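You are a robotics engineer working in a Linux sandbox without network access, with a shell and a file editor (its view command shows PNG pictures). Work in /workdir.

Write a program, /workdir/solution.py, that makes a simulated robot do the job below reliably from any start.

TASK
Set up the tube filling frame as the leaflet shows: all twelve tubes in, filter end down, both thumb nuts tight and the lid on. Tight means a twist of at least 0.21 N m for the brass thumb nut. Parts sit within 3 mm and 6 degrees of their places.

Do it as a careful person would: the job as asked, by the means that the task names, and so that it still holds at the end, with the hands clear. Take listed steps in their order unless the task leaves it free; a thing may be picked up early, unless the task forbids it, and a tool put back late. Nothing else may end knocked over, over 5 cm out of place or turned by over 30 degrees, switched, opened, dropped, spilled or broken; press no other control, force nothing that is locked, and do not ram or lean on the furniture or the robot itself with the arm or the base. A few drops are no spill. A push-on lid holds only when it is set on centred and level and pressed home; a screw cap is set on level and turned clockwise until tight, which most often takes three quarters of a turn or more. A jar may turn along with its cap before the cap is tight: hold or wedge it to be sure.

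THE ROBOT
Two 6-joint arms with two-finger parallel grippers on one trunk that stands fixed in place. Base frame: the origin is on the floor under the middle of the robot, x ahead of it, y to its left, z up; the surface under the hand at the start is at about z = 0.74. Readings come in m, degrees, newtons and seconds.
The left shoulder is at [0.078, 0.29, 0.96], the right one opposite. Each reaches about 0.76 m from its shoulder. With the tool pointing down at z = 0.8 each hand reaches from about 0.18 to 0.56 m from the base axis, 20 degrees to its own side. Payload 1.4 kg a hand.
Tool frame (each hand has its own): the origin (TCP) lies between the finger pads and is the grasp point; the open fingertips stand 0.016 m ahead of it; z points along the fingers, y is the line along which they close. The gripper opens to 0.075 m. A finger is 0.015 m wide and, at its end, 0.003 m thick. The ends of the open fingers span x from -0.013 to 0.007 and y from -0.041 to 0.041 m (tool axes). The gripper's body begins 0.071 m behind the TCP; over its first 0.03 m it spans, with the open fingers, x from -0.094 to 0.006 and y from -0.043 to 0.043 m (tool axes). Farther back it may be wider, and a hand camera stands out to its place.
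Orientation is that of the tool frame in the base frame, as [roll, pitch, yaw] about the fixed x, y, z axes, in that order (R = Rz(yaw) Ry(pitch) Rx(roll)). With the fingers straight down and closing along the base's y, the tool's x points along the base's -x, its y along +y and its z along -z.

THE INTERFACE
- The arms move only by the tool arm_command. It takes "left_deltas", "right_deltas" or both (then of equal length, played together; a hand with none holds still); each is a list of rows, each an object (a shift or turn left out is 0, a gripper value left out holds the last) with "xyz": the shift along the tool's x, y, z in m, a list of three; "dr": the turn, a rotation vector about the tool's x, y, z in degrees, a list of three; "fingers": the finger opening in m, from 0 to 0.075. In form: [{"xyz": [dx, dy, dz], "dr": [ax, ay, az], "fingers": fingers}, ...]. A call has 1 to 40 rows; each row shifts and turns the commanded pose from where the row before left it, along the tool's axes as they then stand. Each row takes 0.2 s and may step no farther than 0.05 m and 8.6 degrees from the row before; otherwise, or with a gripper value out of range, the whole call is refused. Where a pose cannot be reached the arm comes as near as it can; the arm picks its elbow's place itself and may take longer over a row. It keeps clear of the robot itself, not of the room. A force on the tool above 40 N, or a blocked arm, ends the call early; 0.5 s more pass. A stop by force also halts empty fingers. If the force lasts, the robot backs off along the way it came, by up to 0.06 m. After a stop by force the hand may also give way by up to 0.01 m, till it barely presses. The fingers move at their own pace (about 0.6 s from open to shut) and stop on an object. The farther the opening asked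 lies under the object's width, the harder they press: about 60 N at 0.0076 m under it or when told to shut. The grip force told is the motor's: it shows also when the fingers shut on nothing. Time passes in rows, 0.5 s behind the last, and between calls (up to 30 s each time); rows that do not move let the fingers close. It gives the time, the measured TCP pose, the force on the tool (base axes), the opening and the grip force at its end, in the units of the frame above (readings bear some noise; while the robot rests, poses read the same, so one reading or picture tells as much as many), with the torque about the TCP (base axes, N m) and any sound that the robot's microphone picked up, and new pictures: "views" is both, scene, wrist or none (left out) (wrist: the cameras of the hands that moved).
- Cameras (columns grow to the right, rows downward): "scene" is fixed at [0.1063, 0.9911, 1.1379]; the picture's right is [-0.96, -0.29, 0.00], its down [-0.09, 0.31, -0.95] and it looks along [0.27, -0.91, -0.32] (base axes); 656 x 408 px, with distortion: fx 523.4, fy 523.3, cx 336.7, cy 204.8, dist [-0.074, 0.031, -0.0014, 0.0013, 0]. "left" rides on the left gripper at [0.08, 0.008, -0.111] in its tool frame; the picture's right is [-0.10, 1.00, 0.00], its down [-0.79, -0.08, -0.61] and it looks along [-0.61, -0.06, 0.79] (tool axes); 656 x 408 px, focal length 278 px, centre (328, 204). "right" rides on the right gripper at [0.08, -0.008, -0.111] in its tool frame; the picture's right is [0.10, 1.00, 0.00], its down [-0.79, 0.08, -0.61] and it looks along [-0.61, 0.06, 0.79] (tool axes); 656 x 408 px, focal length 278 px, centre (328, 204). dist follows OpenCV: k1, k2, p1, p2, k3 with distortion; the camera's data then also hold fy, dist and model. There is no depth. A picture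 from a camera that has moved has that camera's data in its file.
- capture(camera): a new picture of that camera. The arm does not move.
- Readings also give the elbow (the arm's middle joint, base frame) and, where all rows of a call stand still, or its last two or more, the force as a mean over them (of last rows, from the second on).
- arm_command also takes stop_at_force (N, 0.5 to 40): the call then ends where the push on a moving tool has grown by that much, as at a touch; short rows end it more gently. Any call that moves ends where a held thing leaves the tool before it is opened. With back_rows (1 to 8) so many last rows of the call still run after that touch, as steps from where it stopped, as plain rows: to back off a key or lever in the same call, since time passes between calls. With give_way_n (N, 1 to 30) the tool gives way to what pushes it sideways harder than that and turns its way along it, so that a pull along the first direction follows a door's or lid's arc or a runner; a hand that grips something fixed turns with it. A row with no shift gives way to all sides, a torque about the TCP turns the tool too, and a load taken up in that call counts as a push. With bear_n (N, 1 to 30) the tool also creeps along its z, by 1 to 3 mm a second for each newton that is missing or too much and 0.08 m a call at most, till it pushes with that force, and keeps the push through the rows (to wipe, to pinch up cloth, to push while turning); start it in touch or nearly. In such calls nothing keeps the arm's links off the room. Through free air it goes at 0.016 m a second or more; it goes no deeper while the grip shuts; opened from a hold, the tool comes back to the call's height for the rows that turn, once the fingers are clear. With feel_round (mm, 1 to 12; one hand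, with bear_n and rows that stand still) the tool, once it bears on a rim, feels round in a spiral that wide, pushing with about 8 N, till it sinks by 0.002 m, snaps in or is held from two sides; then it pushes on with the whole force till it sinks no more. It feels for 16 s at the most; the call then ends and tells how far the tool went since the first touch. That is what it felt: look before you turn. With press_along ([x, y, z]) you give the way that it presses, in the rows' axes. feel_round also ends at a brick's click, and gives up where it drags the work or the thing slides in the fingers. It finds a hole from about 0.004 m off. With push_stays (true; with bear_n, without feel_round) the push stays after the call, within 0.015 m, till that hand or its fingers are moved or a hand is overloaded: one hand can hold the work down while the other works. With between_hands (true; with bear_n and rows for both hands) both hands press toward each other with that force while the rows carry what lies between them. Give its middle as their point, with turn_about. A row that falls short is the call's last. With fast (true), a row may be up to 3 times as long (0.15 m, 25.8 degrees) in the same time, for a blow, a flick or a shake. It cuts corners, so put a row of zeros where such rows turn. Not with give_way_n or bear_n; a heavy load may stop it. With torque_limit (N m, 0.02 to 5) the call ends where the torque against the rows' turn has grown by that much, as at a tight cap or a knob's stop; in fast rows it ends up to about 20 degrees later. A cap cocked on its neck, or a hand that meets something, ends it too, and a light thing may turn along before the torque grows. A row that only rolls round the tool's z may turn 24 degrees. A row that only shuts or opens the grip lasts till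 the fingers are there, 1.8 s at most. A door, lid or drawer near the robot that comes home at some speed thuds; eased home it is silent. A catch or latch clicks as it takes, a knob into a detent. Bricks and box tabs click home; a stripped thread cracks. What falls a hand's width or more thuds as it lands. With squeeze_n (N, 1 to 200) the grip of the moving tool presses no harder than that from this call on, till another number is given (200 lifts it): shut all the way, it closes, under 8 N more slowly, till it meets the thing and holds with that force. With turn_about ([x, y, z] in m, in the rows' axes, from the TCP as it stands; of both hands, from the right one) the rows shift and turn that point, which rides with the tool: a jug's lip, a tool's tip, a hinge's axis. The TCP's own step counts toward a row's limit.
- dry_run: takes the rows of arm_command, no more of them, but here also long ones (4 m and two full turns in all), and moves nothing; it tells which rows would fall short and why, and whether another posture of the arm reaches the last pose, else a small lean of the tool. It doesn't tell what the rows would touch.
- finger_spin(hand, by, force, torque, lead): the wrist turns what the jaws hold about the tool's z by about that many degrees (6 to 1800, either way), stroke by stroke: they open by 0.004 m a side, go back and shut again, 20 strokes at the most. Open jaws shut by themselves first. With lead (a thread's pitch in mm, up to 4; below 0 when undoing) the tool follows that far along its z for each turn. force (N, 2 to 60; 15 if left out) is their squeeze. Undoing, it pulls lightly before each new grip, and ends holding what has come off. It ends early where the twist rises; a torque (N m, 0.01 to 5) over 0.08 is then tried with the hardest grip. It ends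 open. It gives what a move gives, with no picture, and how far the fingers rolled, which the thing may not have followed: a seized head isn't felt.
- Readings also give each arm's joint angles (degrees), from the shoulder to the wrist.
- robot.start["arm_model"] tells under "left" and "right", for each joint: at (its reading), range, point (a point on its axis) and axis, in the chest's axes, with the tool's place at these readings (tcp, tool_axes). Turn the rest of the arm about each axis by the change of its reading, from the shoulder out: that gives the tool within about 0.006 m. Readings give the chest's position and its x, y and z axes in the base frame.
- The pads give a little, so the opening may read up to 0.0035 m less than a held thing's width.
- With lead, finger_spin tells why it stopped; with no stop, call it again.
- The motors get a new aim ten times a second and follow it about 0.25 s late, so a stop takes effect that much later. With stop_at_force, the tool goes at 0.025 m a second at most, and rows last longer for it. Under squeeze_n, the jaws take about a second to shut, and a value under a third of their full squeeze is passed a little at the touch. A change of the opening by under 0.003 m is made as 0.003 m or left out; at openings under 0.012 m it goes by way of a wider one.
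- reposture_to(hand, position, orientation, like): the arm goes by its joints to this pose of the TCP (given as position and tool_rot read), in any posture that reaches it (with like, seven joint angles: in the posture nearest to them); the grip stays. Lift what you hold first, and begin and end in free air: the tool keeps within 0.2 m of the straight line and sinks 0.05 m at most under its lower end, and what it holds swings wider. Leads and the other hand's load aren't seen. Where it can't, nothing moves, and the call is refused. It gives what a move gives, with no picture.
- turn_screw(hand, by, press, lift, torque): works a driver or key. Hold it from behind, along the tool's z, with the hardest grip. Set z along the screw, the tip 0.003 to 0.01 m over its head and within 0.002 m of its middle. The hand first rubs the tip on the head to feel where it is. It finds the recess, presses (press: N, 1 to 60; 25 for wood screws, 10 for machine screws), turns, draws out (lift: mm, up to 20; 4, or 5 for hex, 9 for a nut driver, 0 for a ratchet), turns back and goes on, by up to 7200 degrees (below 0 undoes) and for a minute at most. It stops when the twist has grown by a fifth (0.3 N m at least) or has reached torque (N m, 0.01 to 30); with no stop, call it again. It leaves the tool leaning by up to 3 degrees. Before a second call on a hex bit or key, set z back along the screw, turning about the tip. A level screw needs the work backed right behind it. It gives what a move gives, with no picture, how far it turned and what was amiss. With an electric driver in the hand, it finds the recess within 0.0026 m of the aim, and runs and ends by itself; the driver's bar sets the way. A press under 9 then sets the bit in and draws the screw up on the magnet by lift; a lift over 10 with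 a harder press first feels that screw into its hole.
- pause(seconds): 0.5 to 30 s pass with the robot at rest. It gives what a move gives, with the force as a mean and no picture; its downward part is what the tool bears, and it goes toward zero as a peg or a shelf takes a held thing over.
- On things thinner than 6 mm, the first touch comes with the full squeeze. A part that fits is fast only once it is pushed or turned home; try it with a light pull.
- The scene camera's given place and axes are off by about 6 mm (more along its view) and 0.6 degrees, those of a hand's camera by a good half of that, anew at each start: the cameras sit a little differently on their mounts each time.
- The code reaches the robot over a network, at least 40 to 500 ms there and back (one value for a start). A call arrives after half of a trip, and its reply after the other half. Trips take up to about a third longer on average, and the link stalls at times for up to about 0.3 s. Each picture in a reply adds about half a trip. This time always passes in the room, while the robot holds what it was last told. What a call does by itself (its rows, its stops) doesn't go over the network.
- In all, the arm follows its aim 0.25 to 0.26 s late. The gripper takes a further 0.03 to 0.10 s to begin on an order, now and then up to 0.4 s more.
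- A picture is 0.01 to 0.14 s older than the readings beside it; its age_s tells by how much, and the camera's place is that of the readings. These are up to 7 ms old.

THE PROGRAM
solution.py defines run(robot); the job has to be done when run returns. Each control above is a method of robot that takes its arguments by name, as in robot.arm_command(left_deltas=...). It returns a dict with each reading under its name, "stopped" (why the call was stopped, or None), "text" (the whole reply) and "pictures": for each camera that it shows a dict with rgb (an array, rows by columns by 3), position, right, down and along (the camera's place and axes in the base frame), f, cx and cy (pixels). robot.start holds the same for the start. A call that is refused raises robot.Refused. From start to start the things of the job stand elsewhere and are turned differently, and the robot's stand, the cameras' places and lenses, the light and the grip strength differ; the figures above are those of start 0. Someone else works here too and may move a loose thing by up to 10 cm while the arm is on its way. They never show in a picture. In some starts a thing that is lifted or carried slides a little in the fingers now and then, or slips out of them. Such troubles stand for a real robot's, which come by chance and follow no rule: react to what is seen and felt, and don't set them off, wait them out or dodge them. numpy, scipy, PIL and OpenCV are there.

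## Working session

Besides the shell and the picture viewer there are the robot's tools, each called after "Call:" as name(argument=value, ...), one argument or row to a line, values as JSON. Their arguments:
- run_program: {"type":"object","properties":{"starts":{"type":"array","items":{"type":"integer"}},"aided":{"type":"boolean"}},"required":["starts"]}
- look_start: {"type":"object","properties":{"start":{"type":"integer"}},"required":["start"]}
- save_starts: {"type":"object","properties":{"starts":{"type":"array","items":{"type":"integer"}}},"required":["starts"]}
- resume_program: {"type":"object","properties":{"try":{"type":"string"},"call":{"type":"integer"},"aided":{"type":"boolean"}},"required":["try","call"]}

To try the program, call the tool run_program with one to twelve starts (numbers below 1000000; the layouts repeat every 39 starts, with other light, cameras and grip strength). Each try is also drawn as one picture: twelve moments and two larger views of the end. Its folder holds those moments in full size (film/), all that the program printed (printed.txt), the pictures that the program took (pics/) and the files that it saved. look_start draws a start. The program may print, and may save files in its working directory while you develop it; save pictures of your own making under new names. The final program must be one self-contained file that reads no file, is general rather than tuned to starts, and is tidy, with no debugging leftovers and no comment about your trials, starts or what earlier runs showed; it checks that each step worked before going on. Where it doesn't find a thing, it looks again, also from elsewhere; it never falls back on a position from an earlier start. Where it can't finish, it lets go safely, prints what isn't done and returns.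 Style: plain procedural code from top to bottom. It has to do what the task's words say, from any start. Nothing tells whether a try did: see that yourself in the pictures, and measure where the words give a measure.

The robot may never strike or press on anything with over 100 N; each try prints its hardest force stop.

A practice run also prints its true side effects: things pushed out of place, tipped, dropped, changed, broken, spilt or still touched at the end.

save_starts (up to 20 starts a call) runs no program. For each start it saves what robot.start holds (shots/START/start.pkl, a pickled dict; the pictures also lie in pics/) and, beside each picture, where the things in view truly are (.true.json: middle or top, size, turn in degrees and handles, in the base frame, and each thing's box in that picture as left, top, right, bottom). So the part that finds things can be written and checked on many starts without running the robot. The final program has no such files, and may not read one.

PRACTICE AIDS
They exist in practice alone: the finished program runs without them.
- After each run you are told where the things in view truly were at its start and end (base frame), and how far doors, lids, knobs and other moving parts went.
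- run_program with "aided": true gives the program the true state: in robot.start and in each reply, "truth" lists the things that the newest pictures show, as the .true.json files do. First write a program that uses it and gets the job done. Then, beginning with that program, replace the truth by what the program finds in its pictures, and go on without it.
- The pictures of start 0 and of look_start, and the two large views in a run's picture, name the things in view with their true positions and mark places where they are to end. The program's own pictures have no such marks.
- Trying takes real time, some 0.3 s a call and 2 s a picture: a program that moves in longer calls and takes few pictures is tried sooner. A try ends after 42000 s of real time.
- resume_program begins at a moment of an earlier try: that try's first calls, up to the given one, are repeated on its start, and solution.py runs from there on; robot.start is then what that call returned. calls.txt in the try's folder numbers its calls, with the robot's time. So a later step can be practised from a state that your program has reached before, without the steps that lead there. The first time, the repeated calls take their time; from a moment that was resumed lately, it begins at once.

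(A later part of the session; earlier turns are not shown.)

Call:
run_program(
  starts=[23,9,1,0],
  aided=true,
)

```text
start 23: the program ran to its end; ended at 473 s after 220 calls; force stops 0; side effects: none; picture: runs/029_start23/film.png
truly, at the start (base frame, m): filling frame base middle [0.364, -0.036, 0.816], turned 172.0 degrees; red rubber pad middle [0.584, 0.262, 0.744], turned 90.0 degrees; white tube block middle [0.456, 0.254, 0.755], turned -96.0 degrees; cork-tipped tube middle [0.325, 0.27, 0.796], turned -89.0 degrees; cork-tipped tube middle [0.326, 0.238, 0.796], turned -89.0 degrees; cork-tipped tube middle [0.327, 0.206, 0.796], turned -89.0 degrees; cork-tipped tube middle [0.327, 0.174, 0.796], turned -89.0 degrees; cork-tipped tube middle [0.328, 0.142, 0.796], turned -89.0 degrees; cork-tipped tube middle [0.328, 0.11, 0.796], turned -89.0 degrees; cork-tipped tube middle [0.289, 0.27, 0.796], turned -89.0 degrees; cork-tipped tube middle [0.29, 0.238, 0.796], turned -89.0 degrees; cork-tipped tube middle [0.291, 0.206, 0.796], turned -89.0 degrees; cork-tipped tube middle [0.291, 0.174, 0.796], turned -89.0 degrees; cork-tipped tube middle [0.292, 0.142, 0.796], turned -89.0 degrees; cork-tipped tube middle [0.292, 0.11, 0.796], turned -89.0 degrees; black sleeve middle [0.365, -0.305, 0.775], turned 100.0 degrees
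truly, at the end (base frame, m): filling frame base middle [0.364, -0.036, 0.816], turned 172.0 degrees; red rubber pad middle [0.364, -0.036, 0.76], turned 172.0 degrees; white tube block middle [0.364, -0.036, 0.779], turned -8.0 degrees; cork-tipped tube middle [0.345, -0.13, 0.744], turned 74.0 degrees; cork-tipped tube middle [0.329, 0.238, 0.796], turned -90.0 degrees; cork-tipped tube middle [0.329, 0.206, 0.796], turned -90.0 degrees; cork-tipped tube middle [0.329, 0.174, 0.796], turned -90.0 degrees; cork-tipped tube middle [0.329, 0.142, 0.796], turned -90.0 degrees; cork-tipped tube middle [0.329, 0.11, 0.796], turned -90.0 degrees; cork-tipped tube middle [0.431, -0.059, 0.814], turned -37.0 degrees; cork-tipped tube middle [0.435, -0.032, 0.814], turned -98.0 degrees; cork-tipped tube middle [0.403, -0.056, 0.814], turned -37.0 degrees; cork-tipped tube middle [0.407, -0.028, 0.814], turned -83.0 degrees; cork-tipped tube middle [0.293, 0.142, 0.796], turned -90.0 degrees; cork-tipped tube middle [0.293, 0.11, 0.796], turned -90.0 degrees; black sleeve middle [0.365, -0.305, 0.775], turned 100.0 degrees
Traceback (most recent call last):
  File "/workdir/dev/harness.py", line 87, in job
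    m.assemble(m.done)
    ~~~~~~~~~~^^^^^^^^
  File "/workdir/runs/029_start23/main_used.py", line 2065, in assemble
    persist(advance, next_tube() if kind(step) == "tube" else step)
    ~~~~~~~^^^^^^^^^^^^^^^^^^^^^^^^^^^^^^^^^^^^^^^^^^^^^^^^^^^^^^^^
  File "/workdir/dev/harness.py", line 46, in g
    try: r=f(*a,**k)
           ~^^^^^^^^
  File "/workdir/runs/029_start23/main_used.py", line 1983, in persist
    if step(*arguments):
       ~~~~^^^^^^^^^^^^
  File "/workdir/runs/029_start23/main_used.py", line 1946, in advance
    hand = carrier(name)
  File "/workdir/runs/029_start23/main_used.py", line 871, in carrier
    return name if name is None or name in SIDE else carrier(S["parent"][name])
                                                             ~~~~~~~~~~~^^^^^^
KeyError: 'tube 11'

done to ['tube 4'] 220 calls 473 s 43 cpu 1 retries

start 9: the program ran to its end; ended at 286 s after 95 calls; force stops 1, the hardest at 40 N; side effects: hw pad is still touched; picture: runs/029_start9/film.png
truly, at the start (base frame, m): filling frame base middle [0.5, 0.003, 0.816], turned -100.0 degrees; red rubber pad middle [0.587, 0.328, 0.744], turned -82.0 degrees; white tube block middle [0.447, 0.29, 0.755], turned -84.0 degrees; cork-tipped tube middle [0.308, 0.383, 0.796], turned -84.0 degrees; cork-tipped tube middle [0.311, 0.351, 0.796], turned -84.0 degrees; cork-tipped tube middle [0.314, 0.319, 0.796], turned -84.0 degrees; cork-tipped tube middle [0.317, 0.287, 0.796], turned -84.0 degrees; cork-tipped tube middle [0.32, 0.255, 0.796], turned -84.0 degrees; cork-tipped tube middle [0.323, 0.223, 0.796], turned -84.0 degrees; cork-tipped tube middle [0.272, 0.379, 0.796], turned -84.0 degrees; cork-tipped tube middle [0.275, 0.347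, 0.796], turned -84.0 degrees; cork-tipped tube middle [0.278, 0.315, 0.796], turned -84.0 degrees; cork-tipped tube middle [0.281, 0.284, 0.796], turned -84.0 degrees; cork-tipped tube middle [0.284, 0.252, 0.796], turned -84.0 degrees; cork-tipped tube middle [0.287, 0.22, 0.796], turned -84.0 degrees; black sleeve middle [0.296, -0.202, 0.775], turned 42.0 degrees
truly, at the end (base frame, m): filling frame base middle [0.354, 0.021, 0.816], turned -116.0 degrees; red rubber pad middle [0.583, 0.327, 0.832], turned -82.0 degrees; white tube block middle [0.435, 0.411, 0.755], turned -90.0 degrees; cork-tipped tube middle [0.308, 0.383, 0.796], turned -84.0 degrees; cork-tipped tube middle [0.311, 0.351, 0.796], turned -84.0 degrees; cork-tipped tube middle [0.314, 0.319, 0.796], turned -84.0 degrees; cork-tipped tube middle [0.317, 0.287, 0.796], turned -84.0 degrees; cork-tipped tube middle [0.32, 0.255, 0.796], turned -84.0 degrees; cork-tipped tube middle [0.323, 0.223, 0.796], turned -84.0 degrees; cork-tipped tube middle [0.272, 0.379, 0.796], turned -84.0 degrees; cork-tipped tube middle [0.275, 0.347, 0.796], turned -84.0 degrees; cork-tipped tube middle [0.278, 0.315, 0.796], turned -84.0 degrees; cork-tipped tube middle [0.281, 0.284, 0.796], turned -84.0 degrees; cork-tipped tube middle [0.284, 0.252, 0.796], turned -84.0 degrees; cork-tipped tube middle [0.287, 0.22, 0.796], turned -84.0 degrees; black sleeve middle [0.296, -0.202, 0.775], turned 42.0 degrees
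FAILED no free air over the left hand's goal
done to ['base'] 95 calls 285 s 43 cpu 7 retries

start 1: the program ran to its end; ended at 427 s after 197 calls; force stops 0; side effects: none; picture: runs/029_start1/film.png
truly, at the start (base frame, m): filling frame base middle [0.406, 0.12, 0.816], turned -12.0 degrees; red rubber pad middle [0.622, 0.271, 0.744], turned -90.0 degrees; white tube block middle [0.449, 0.402, 0.755], turned -99.0 degrees; cork-tipped tube middle [0.318, 0.404, 0.796], turned -81.0 degrees; cork-tipped tube middle [0.323, 0.372, 0.796], turned -81.0 degrees; cork-tipped tube middle [0.328, 0.341, 0.796], turned -81.0 degrees; cork-tipped tube middle [0.332, 0.309, 0.796], turned -81.0 degrees; cork-tipped tube middle [0.337, 0.277, 0.796], turned -81.0 degrees; cork-tipped tube middle [0.342, 0.246, 0.796], turned -81.0 degrees; cork-tipped tube middle [0.282, 0.398, 0.796], turned -81.0 degrees; cork-tipped tube middle [0.287, 0.367, 0.796], turned -81.0 degrees; cork-tipped tube middle [0.292, 0.335, 0.796], turned -81.0 degrees; cork-tipped tube middle [0.297, 0.304, 0.796], turned -81.0 degrees; cork-tipped tube middle [0.302, 0.272, 0.796], turned -81.0 degrees; cork-tipped tube middle [0.306, 0.24, 0.796], turned -81.0 degrees; black sleeve middle [0.427, -0.294, 0.775], turned 18.0 degrees
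truly, at the end (base frame, m): filling frame base middle [0.384, 0.069, 0.816], turned 10.0 degrees; red rubber pad middle [0.384, 0.069, 0.76], turned -170.0 degrees; white tube block middle [0.384, 0.069, 0.779], turned -170.0 degrees; cork-tipped tube middle [0.318, 0.404, 0.796], turned -81.0 degrees; cork-tipped tube middle [0.323, 0.373, 0.796], turned -81.0 degrees; cork-tipped tube middle [0.327, 0.341, 0.796], turned -81.0 degrees; cork-tipped tube middle [0.332, 0.309, 0.796], turned -81.0 degrees; cork-tipped tube middle [0.337, 0.278, 0.796], turned -81.0 degrees; cork-tipped tube middle [0.342, 0.246, 0.796], turned -81.0 degrees; cork-tipped tube middle [0.282, 0.399, 0.796], turned -81.0 degrees; cork-tipped tube middle [0.442, -0.079, 0.744], turned -80.0 degrees; cork-tipped tube middle [0.455, 0.067, 0.814], turned 160.0 degrees; cork-tipped tube middle [0.45, 0.095, 0.814], turned -95.0 degrees; cork-tipped tube middle [0.302, 0.272, 0.796], turned -81.0 degrees; cork-tipped tube middle [0.306, 0.241, 0.796], turned -81.0 degrees; black sleeve middle [0.427, -0.294, 0.775], turned 18.0 degrees
Traceback (most recent call last):
  File "/workdir/dev/harness.py", line 87, in job
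    m.assemble(m.done)
    ~~~~~~~~~~^^^^^^^^
  File "/workdir/runs/029_start1/main_used.py", line 2065, in assemble
    persist(advance, next_tube() if kind(step) == "tube" else step)
    ~~~~~~~^^^^^^^^^^^^^^^^^^^^^^^^^^^^^^^^^^^^^^^^^^^^^^^^^^^^^^^^
  File "/workdir/dev/harness.py", line 46, in g
    try: r=f(*a,**k)
           ~^^^^^^^^
  File "/workdir/runs/029_start1/main_used.py", line 1983, in persist
    if step(*arguments):
       ~~~~^^^^^^^^^^^^
  File "/workdir/runs/029_start1/main_used.py", line 1946, in advance
    hand = carrier(name)
  File "/workdir/runs/029_start1/main_used.py", line 871, in carrier
    return name if name is None or name in SIDE else carrier(S["parent"][name])
                                                             ~~~~~~~~~~~^^^^^^
KeyError: 'tube 3'

done to ['tube 2'] 197 calls 427 s 36 cpu 1 retries

start 0: the program ran to its end; ended at 504 s after 204 calls; force stops 0; side effects: none; picture: runs/029_start0/film.png
truly, at the start (base frame, m): filling frame base middle [0.391, -0.006, 0.816], turned -179.0 degrees; red rubber pad middle [0.568, 0.364, 0.744], turned -100.0 degrees; white tube block middle [0.447, 0.34, 0.755], turned -98.0 degrees; cork-tipped tube middle [0.317, 0.347, 0.796], turned -81.0 degrees; cork-tipped tube middle [0.322, 0.315, 0.796], turned -81.0 degrees; cork-tipped tube middle [0.326, 0.284, 0.796], turned -81.0 degrees; cork-tipped tube middle [0.331, 0.252, 0.796], turned -81.0 degrees; cork-tipped tube middle [0.336, 0.221, 0.796], turned -81.0 degrees; cork-tipped tube middle [0.341, 0.189, 0.796], turned -81.0 degrees; cork-tipped tube middle [0.281, 0.342, 0.796], turned -81.0 degrees; cork-tipped tube middle [0.286, 0.31, 0.796], turned -81.0 degrees; cork-tipped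 tube middle [0.291, 0.278, 0.796], turned -81.0 degrees; cork-tipped tube middle [0.296, 0.247, 0.796], turned -81.0 degrees; cork-tipped tube middle [0.301, 0.215, 0.796], turned -81.0 degrees; cork-tipped tube middle [0.306, 0.183, 0.796], turned -81.0 degrees; black sleeve middle [0.399, 0.164, 0.775], turned 71.0 degrees
truly, at the end (base frame, m): filling frame base middle [0.382, 0.044, 0.816], turned -155.0 degrees; red rubber pad middle [0.381, 0.045, 0.76], turned 25.0 degrees; white tube block middle [0.381, 0.045, 0.779], turned -155.0 degrees; cork-tipped tube middle [0.318, 0.347, 0.796], turned -81.0 degrees; cork-tipped tube middle [0.322, 0.315, 0.796], turned -81.0 degrees; cork-tipped tube middle [0.327, 0.284, 0.796], turned -81.0 degrees; cork-tipped tube middle [0.332, 0.252, 0.796], turned -81.0 degrees; cork-tipped tube middle [0.337, 0.221, 0.796], turned -81.0 degrees; cork-tipped tube middle [0.341, 0.189, 0.796], turned -81.0 degrees; cork-tipped tube middle [0.441, 0.068, 0.798], turned -131.0 degrees; cork-tipped tube middle [0.287, 0.31, 0.796], turned -81.0 degrees; cork-tipped tube middle [0.291, 0.279, 0.796], turned -81.0 degrees; cork-tipped tube middle [0.296, 0.247, 0.796], turned -81.0 degrees; cork-tipped tube middle [0.301, 0.215, 0.796], turned -81.0 degrees; cork-tipped tube middle [0.306, 0.184, 0.796], turned -81.0 degrees; black sleeve middle [0.399, 0.164, 0.775], turned 71.0 degrees
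Traceback (most recent call last):
  File "/workdir/dev/harness.py", line 87, in job
    m.assemble(m.done)
    ~~~~~~~~~~^^^^^^^^
  File "/workdir/runs/029_start0/main_used.py", line 2065, in assemble
    persist(advance, next_tube() if kind(step) == "tube" else step)
    ~~~~~~~^^^^^^^^^^^^^^^^^^^^^^^^^^^^^^^^^^^^^^^^^^^^^^^^^^^^^^^^
  File "/workdir/dev/harness.py", line 46, in g
    try: r=f(*a,**k)
           ~^^^^^^^^
  File "/workdir/runs/029_start0/main_used.py", line 1983, in persist
    if step(*arguments):
       ~~~~^^^^^^^^^^^^
  File "/workdir/runs/029_start0/main_used.py", line 1946, in advance
    hand = carrier(name)
  File "/workdir/runs/029_start0/main_used.py", line 871, in carrier
    return name if name is None or name in SIDE else carrier(S["parent"][name])
                                                             ~~~~~~~~~~~^^^^^^
KeyError: 'tube 12'

done to ['block'] 204 calls 504 s 74 cpu 2 retries
```

```bash
cd /workdir/runs; grep -v " see " 029_start23/trace.txt | cut -c1-140 | tail -95; tail -12 029_start23/trace.txt
```

```text
c17 p16 t62  persist station_base
c17 p16 t62   search rack
c19 p18 t80    detect (,) rack <0,0,0> [480.  50.] 170
c19 p18 t80     = 0
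c20 p19 t85    detect (,,) rack <0,0,0> [480.  50.] 170
c20 p19 t85     = 0
c21 p20 t90    detect (,,,) rack <0,0,0> [480.  50.] 220
c21 p20 t90     = 0
c22 p21 t94    detect (,,,) rack <0,0,0> [480.  50.] 280
c22 p21 t94     = 0.88
c22 p21 t94  persist advance pad
c22 p21 t94   pick left pad <-46,0,18>
c25 p22 t106    grip left pad
c26 p22 t108     = None open 52.8 grip 50.1 F [-8.5, 0.3, 1.5] T [-0.21, -0.08, 0.02]
c28 p23 t112   put_in_frame left pad
c30 p24 t122    thread left pad <0,0,16>
c32 p25 t122     watch_over left pad
c35 p27 t128      err pad [0.8 0.3 4.8] side 1.0 top 5.1 F [ 0.8 -1.  -1.4]
c36 p28 t131      err pad [  0.1  -0.1 -10.9] side 0.7 top -5.3 F [-0.7 -0.6  0.2]
c40 p29 t136     watch_over left pad
c43 p31 t140      err pad [ 0.5 -0.1  4.3] side 0.8 top 4.8 F [ 4.7 -0.4 -0.2]
c44 p32 t144      err pad [  0.1  -0.3 -12.1] side 0.4 top -11.8 F [-0.2  0.7  0.2]
c44 p32 t144     err pad [  0.1  -0.3 -12.1] side 0.4 top -11.8 F [-0.2  0.7  0.2]
c45 p32 t150    let_go left pad base <366,-28,17> #6
c47 p33 t154  persist advance block
c47 p33 t154   pick left block <1,0,23>
c52 p34 t168    grip left block
c53 p34 t170     = None open 55.9 grip 51.0 F [-3.5, -0.2, 3.3] T [-0.04, -0.2, -0.1]
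c55 p35 t174   put_in_frame left block
c57 p36 t182    thread left block <0,0,24>
c63 p37 t188     watch_over left block
c76 p40 t202      err block [-0.  -0.1  3.6] side 0.4 top 3.9 F [ 7.6 -0.2 -1.5]
c77 p41 t205      err block [ -0.6  -0.2 -18.2] side 0.7 top -17.1 F [ 7.5  0.3 -2.1]
c77 p41 t205     err block [ -0.6  -0.2 -18.2] side 0.7 top -17.1 F [ 7.5  0.3 -2.1]
c78 p41 t210    let_go left block base <366,-28,25> #6
c80 p42 t214  persist advance tube 12
c80 p42 t214   pick left tube 12 <3,-0,89>
c86 p43 t227    grip left tube 12
c87 p43 t230     = None open 7.0 grip 34.7 F [-3.3, -0.5, 0.9] T [0.02, 0.04, -0.02]
c89 p44 t234   put_in_frame left tube 12
c91 p45 t243    thread left tube 12 <70,-14,0>
c98 p47 t248      err tube [ 0.  -0.1  3.1] side 0.1 top 3.1 F [6.  0.2 0.6]
c99 p48 t251      err tube [-0.1  0.  -7. ] side 0.1 top -7.0 F [-0.6  0.1  2.2]
c99 p48 t251     err tube [-0.1  0.  -7. ] side 0.1 top -7.0 F [-0.6  0.1  2.2]
c100 p48 t254    let_go left tube 12 block <433,-51,24> #6
c102 p49 t258  persist advance tube 10
c102 p49 t258   pick left tube 10 <3,-0,89>
c107 p50 t269    grip left tube 10
c108 p50 t272     = None open 7.0 grip 36.3 F [1.0, 0.9, 3.3] T [0.13, 0.03, -0.02]
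c110 p51 t276   put_in_frame left tube 10
c112 p52 t284    thread left tube 10 <70,14,0>
c124 p54 t294      err tube [-0.5 -0.7  3.8] side 0.8 top 3.8 F [-2.7  0.8  0. ]
c125 p55 t297      err tube [-0.2 -0.  -9. ] side 0.2 top -9.0 F [0.7 0.5 1.6]
c125 p55 t297     err tube [-0.2 -0.  -9. ] side 0.2 top -9.0 F [0.7 0.5 1.6]
c126 p55 t299    let_go left tube 10 block <436,-23,24> #6
c128 p56 t303  persist advance tube 8
c128 p56 t303   pick left tube 8 <3,-0,89>
c135 p57 t316    grip left tube 8
c136 p57 t319     = None open 7.4 grip 7.0 F [-1.1, -0.2, 2.9] T [0.04, 0.03, -0.01]
c138 p58 t323   put_in_frame left tube 8
c140 p59 t330    thread left tube 8 <42,-14,0>
c145 p61 t334      err tube [-0.7 -0.3  2.6] side 0.8 top 2.6 F [ 5.4 -0.7 -0.3]
c146 p62 t337      err tube [ 0.2  0.1 -7.9] side 0.2 top -7.9 F [-0.1  0.4  1.4]
c146 p62 t337     err tube [ 0.2  0.1 -7.9] side 0.2 top -7.9 F [-0.1  0.4  1.4]
c147 p62 t340    let_go left tube 8 block <404,-47,24> #6
c149 p63 t343  persist advance tube 6
c149 p63 t343   pick right tube 6 <-3,1,89>
c154 p64 t359    grip right tube 6
c155 p64 t362     = None open 7.4 grip 5.9 F [0.7, 0.8, 4.1] T [-0.08, -0.01, -0.02]
c157 p65 t367   put_in_frame right tube 6
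c159 p66 t374    thread right tube 6 <42,14,0>
c165 p68 t378      err tube [0.  0.6 4.1] side 0.6 top 4.1 F [-4.3  0.1 -0.4]
c166 p69 t381      err tube [ 0.2  0.6 -9.4] side 0.7 top -9.4 F [-0.5 -0.2  2.3]
c166 p69 t381     err tube [ 0.2  0.6 -9.4] side 0.7 top -9.4 F [-0.5 -0.2  2.3]
c167 p69 t384    let_go right tube 6 block <408,-19,23> #6
c169 p70 t388  persist advance tube 11
c169 p70 t388   pick left tube 11 <2,2,89>
c173 p71 t399    grip left tube 11
c174 p71 t401     = None open 6.7 grip 42.0 F [1.4, -0.1, -0.1] T [-0.02, 0.03, -0.02]
c176 p72 t406   put_in_frame left tube 11
c179 p73 t419    thread left tube 11 <14,-14,0>
c188 p75 t426      err tube [-0.8  0.4  3.1] side 0.9 top 3.1 F [ 5.9 -0.   0.4]
c189 p76 t429      err tube [ 0.6  0.9 -2.2] side 1.1 top -2.2 F [-6.9  0.2 12.4]
c193 p77 t433      err tube [-0.7  0.5  3.7] side 0.8 top 3.7 F [-3.6 -0.2 -0.9]
c194 p78 t436      err tube [ 3.5  0.4 -3.3] side 3.5 top -3.3 F [-1.5 -0.6 12.3]
c203 p81 t445      err tube [-0.5 -0.3  3.1] side 0.6 top 3.1 F [-4.4 -0.3 -0.2]
c204 p82 t448      err tube [ 3.9  0.1 -5.1] side 3.9 top -5.1 F [ 1.   0.3 10.4]
c211 p85 t454      err tube [-0.5  0.3  4.1] side 0.6 top 4.1 F [-2.6  0.4  0.9]
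c212 p86 t457      err tube [ 2.3  0.6 -6.9] side 2.3 top -6.9 F [1.3 0.6 8.7]
c212 p86 t457     err tube [ 2.3  0.6 -6.9] side 2.3 top -6.9 F [1.3 0.6 8.7]
c213 p86 t460    let_go left tube 11 block <376,-44,24> #6
c218 p89 t471     forget tube 11
c218 p89 t471     RAISE the tube isn't where it was let go
c218 p89 t471   PRINT Trying again: the tube isn't where it was let go
c218 p89 t471   recover
c211 p85 t454      err tube [-0.5  0.3  4.1] side 0.6 top 4.1 F [-2.6  0.4  0.9]
c212 p86 t457      see l 13 bad: pad  held tube 11 ok [377.5 -45.7  46.6]
c212 p86 t457      err tube [ 2.3  0.6 -6.9] side 2.3 top -6.9 F [1.3 0.6 8.7]
c212 p86 t457     err tube [ 2.3  0.6 -6.9] side 2.3 top -6.9 F [1.3 0.6 8.7]
c213 p86 t460    let_go left tube 11 block <376,-44,24> #6
c215 p87 t464      see l 12 bad: t11 
c217 p88 t468      see l 13 bad: t11 
c218 p89 t471      see l 12 bad: t11 
c218 p89 t471     forget tube 11
c218 p89 t471     RAISE the tube isn't where it was let go
c218 p89 t471   PRINT Trying again: the tube isn't where it was let go
c218 p89 t471   recover
```

```bash
cd /workdir/runs; grep -v " see " 029_start1/trace.txt | cut -c1-140 | tail -92
```

```text
c17 p16 t61  persist station_base
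c17 p16 t61   tow_or_clear base ((-112,[-0.3 -1. ],#9)) ()
c17 p16 t61    tow base -112 [-0.3 -1. ] #9
c20 p17 t86     grip right base
c21 p17 t88      = None open 7.7 grip 52.3 F [-0.7, -0.9, 4.1] T [-0.13, 0.11, -0.05]
c21 p17 t88     haul right [-24.8 -92.7] (0,0,11) 3
c29 p17 t102      = None open 7.7 grip 51.5 F [-0.5, -2.7, -4.8] T [0.16, 0.25, -0.05]
c31 p18 t106  persist advance pad
c31 p18 t106   tow_or_clear pad ((-112,[-0.9  0.5],#7)) ()
c31 p18 t106    tow pad -112 [-0.9  0.5] #7
c37 p19 t123     haul left [-65.   37.5] (-2.6,1.5,-3) 0
c43 p19 t133      = None open 0.0 grip 0.1 F [-4.5, -3.1, 2.8] T [0.02, -0.05, 0.03]
c45 p20 t137   pick left pad <-2,0,18>
c54 p21 t154    grip left pad
c55 p21 t156     = None open 52.9 grip 51.8 F [5.6, 1.0, 3.7] T [0.06, 0.21, -0.13]
c57 p22 t160   put_in_frame left pad
c60 p23 t172    thread left pad <0,0,16>
c64 p24 t175     watch_over left pad
c70 p27 t184      err pad [-0.1 -0.   4.2] side 0.3 top 4.2 F [ 0.1  1.1 -1.8]
c71 p28 t187      err pad [ 0.8 -0.  -8.6] side 0.9 top -8.6 F [-0.5  0.7  0.2]
c71 p28 t187     err pad [ 0.8 -0.  -8.6] side 0.9 top -8.6 F [-0.5  0.7  0.2]
c72 p28 t193    let_go left pad base <381,73,16> #6
c74 p29 t197  persist advance block
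c74 p29 t197   pick left block <2,0,22>
c80 p30 t215    grip left block
c81 p30 t217     = None open 56.0 grip 52.2 F [-2.1, -0.1, 2.2] T [0.0, -0.19, 0.11]
c83 p31 t221   put_in_frame left block
c85 p32 t229    thread left block <0,0,24>
c91 p33 t234     watch_over left block
c99 p36 t246      err block [-0.3 -0.2  3.7] side 0.9 top 3.8 F [ 5.2  0.1 -3.6]
c100 p37 t249      err block [  0.4  -0.2 -11.2] side 0.8 top -10.5 F [ 2.1 -0.2 -1.3]
c100 p37 t249     err block [  0.4  -0.2 -11.2] side 0.8 top -10.5 F [ 2.1 -0.2 -1.3]
c101 p37 t255    let_go left block base <381,73,24> #6
c103 p38 t258  persist advance tube 5
c103 p38 t258   pick left tube 5 <3,-1,89>
c110 p39 t273    grip left tube 5
c111 p39 t276     = None open 6.8 grip 31.2 F [-0.5, 0.2, 1.6] T [0.02, -0.01, -0.01]
c113 p40 t280   put_in_frame left tube 5
c115 p41 t290    thread left tube 5 <70,-14,0>
c121 p42 t294      err tube [-1.2  0.1  2.5] side 1.3 top 2.5 F [6.  0.7 1.2]
c122 p43 t297      err tube [ 0.   0.1 -8.6] side 0.1 top -8.6 F [0.4 0.1 1.6]
c122 p43 t297     err tube [ 0.   0.1 -8.6] side 0.1 top -8.6 F [0.4 0.1 1.6]
c123 p43 t300    let_go left tube 5 block <452,73,23> #6
c125 p44 t304  persist advance tube 7
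c125 p44 t304   pick left tube 7 <-3,-1,89>
c131 p45 t316    grip left tube 7
c132 p45 t318     = None open 6.8 grip 20.8 F [1.0, 0.1, 0.6] T [-0.05, 0.0, 0.02]
c134 p46 t323   put_in_frame left tube 7
c136 p47 t330    thread left tube 7 <70,14,0>
c139 p48 t332      err tube [0.5 0.  4.3] side 0.5 top 4.3 F [ 3.   0.8 -0.4]
c140 p49 t335      err tube [-0.  -0.  -7.8] side 0.0 top -7.8 F [-1.2  0.2  1. ]
c140 p49 t335     err tube [-0.  -0.  -7.8] side 0.0 top -7.8 F [-1.2  0.2  1. ]
c141 p49 t337    let_go left tube 7 block <446,101,23> #6
c143 p50 t341  persist advance tube 3
c143 p50 t341   pick left tube 3 <3,-1,89>
c150 p51 t357    grip left tube 3
c151 p51 t360     = None open 6.7 grip 35.9 F [-2.6, 1.0, 0.0] T [-0.06, -0.02, -0.01]
c153 p52 t364   put_in_frame left tube 3
c156 p53 t378    thread left tube 3 <42,-14,0>
c171 p56 t389      err tube [ 2.2 -0.5  5.6] side 2.2 top 5.6 F [ 3.8 -0.  -0.2]
c172 p57 t392      err tube [12.2  4.2 -1.9] side 12.9 top -1.9 F [-2.4  0.4 12.1]
c180 p60 t400      err tube [-0.7 -0.2  4.3] side 0.7 top 4.3 F [-0.9 -0.3  0.4]
c181 p61 t403      err tube [ 8.9  1.8 -5. ] side 9.1 top -5.0 F [-1.7  0.   8.5]
c188 p64 t409      err tube [ 0.1 -1.1  3.8] side 1.1 top 3.8 F [-4.1 -1.  -1.2]
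c189 p65 t412      err tube [ 2.2 -0.2 -6.6] side 2.2 top -6.6 F [-1.1  0.5  8.2]
c189 p65 t412     err tube [ 2.2 -0.2 -6.6] side 2.2 top -6.6 F [-1.1  0.5  8.2]
c190 p65 t414    let_go left tube 3 block <422,67,23> #6
c195 p68 t425     forget tube 3
c195 p68 t425     RAISE the tube isn't where it was let go
c195 p68 t425   PRINT Trying again: the tube isn't where it was let go
c195 p68 t425   recover
```

```bash
cd /workdir; wc -l src/*.py; ls runs | tail -20
```

```text
  333 src/a_core.py
  483 src/b_see.py
  220 src/c_space.py
  198 src/d_move.py
  352 src/e_plan.py
  133 src/f_watch.py
  276 src/g_job.py
   85 src/h_end.py
 2080 total
023_start109
023_start80
023_start82
023_start92
024_start1
024_start23
024_start80
024_start9
025_start23
026_start23
027_start1
027_start23
027_start80
027_start9
028_start23
028_start9
029_start0
029_start1
029_start23
029_start9
```

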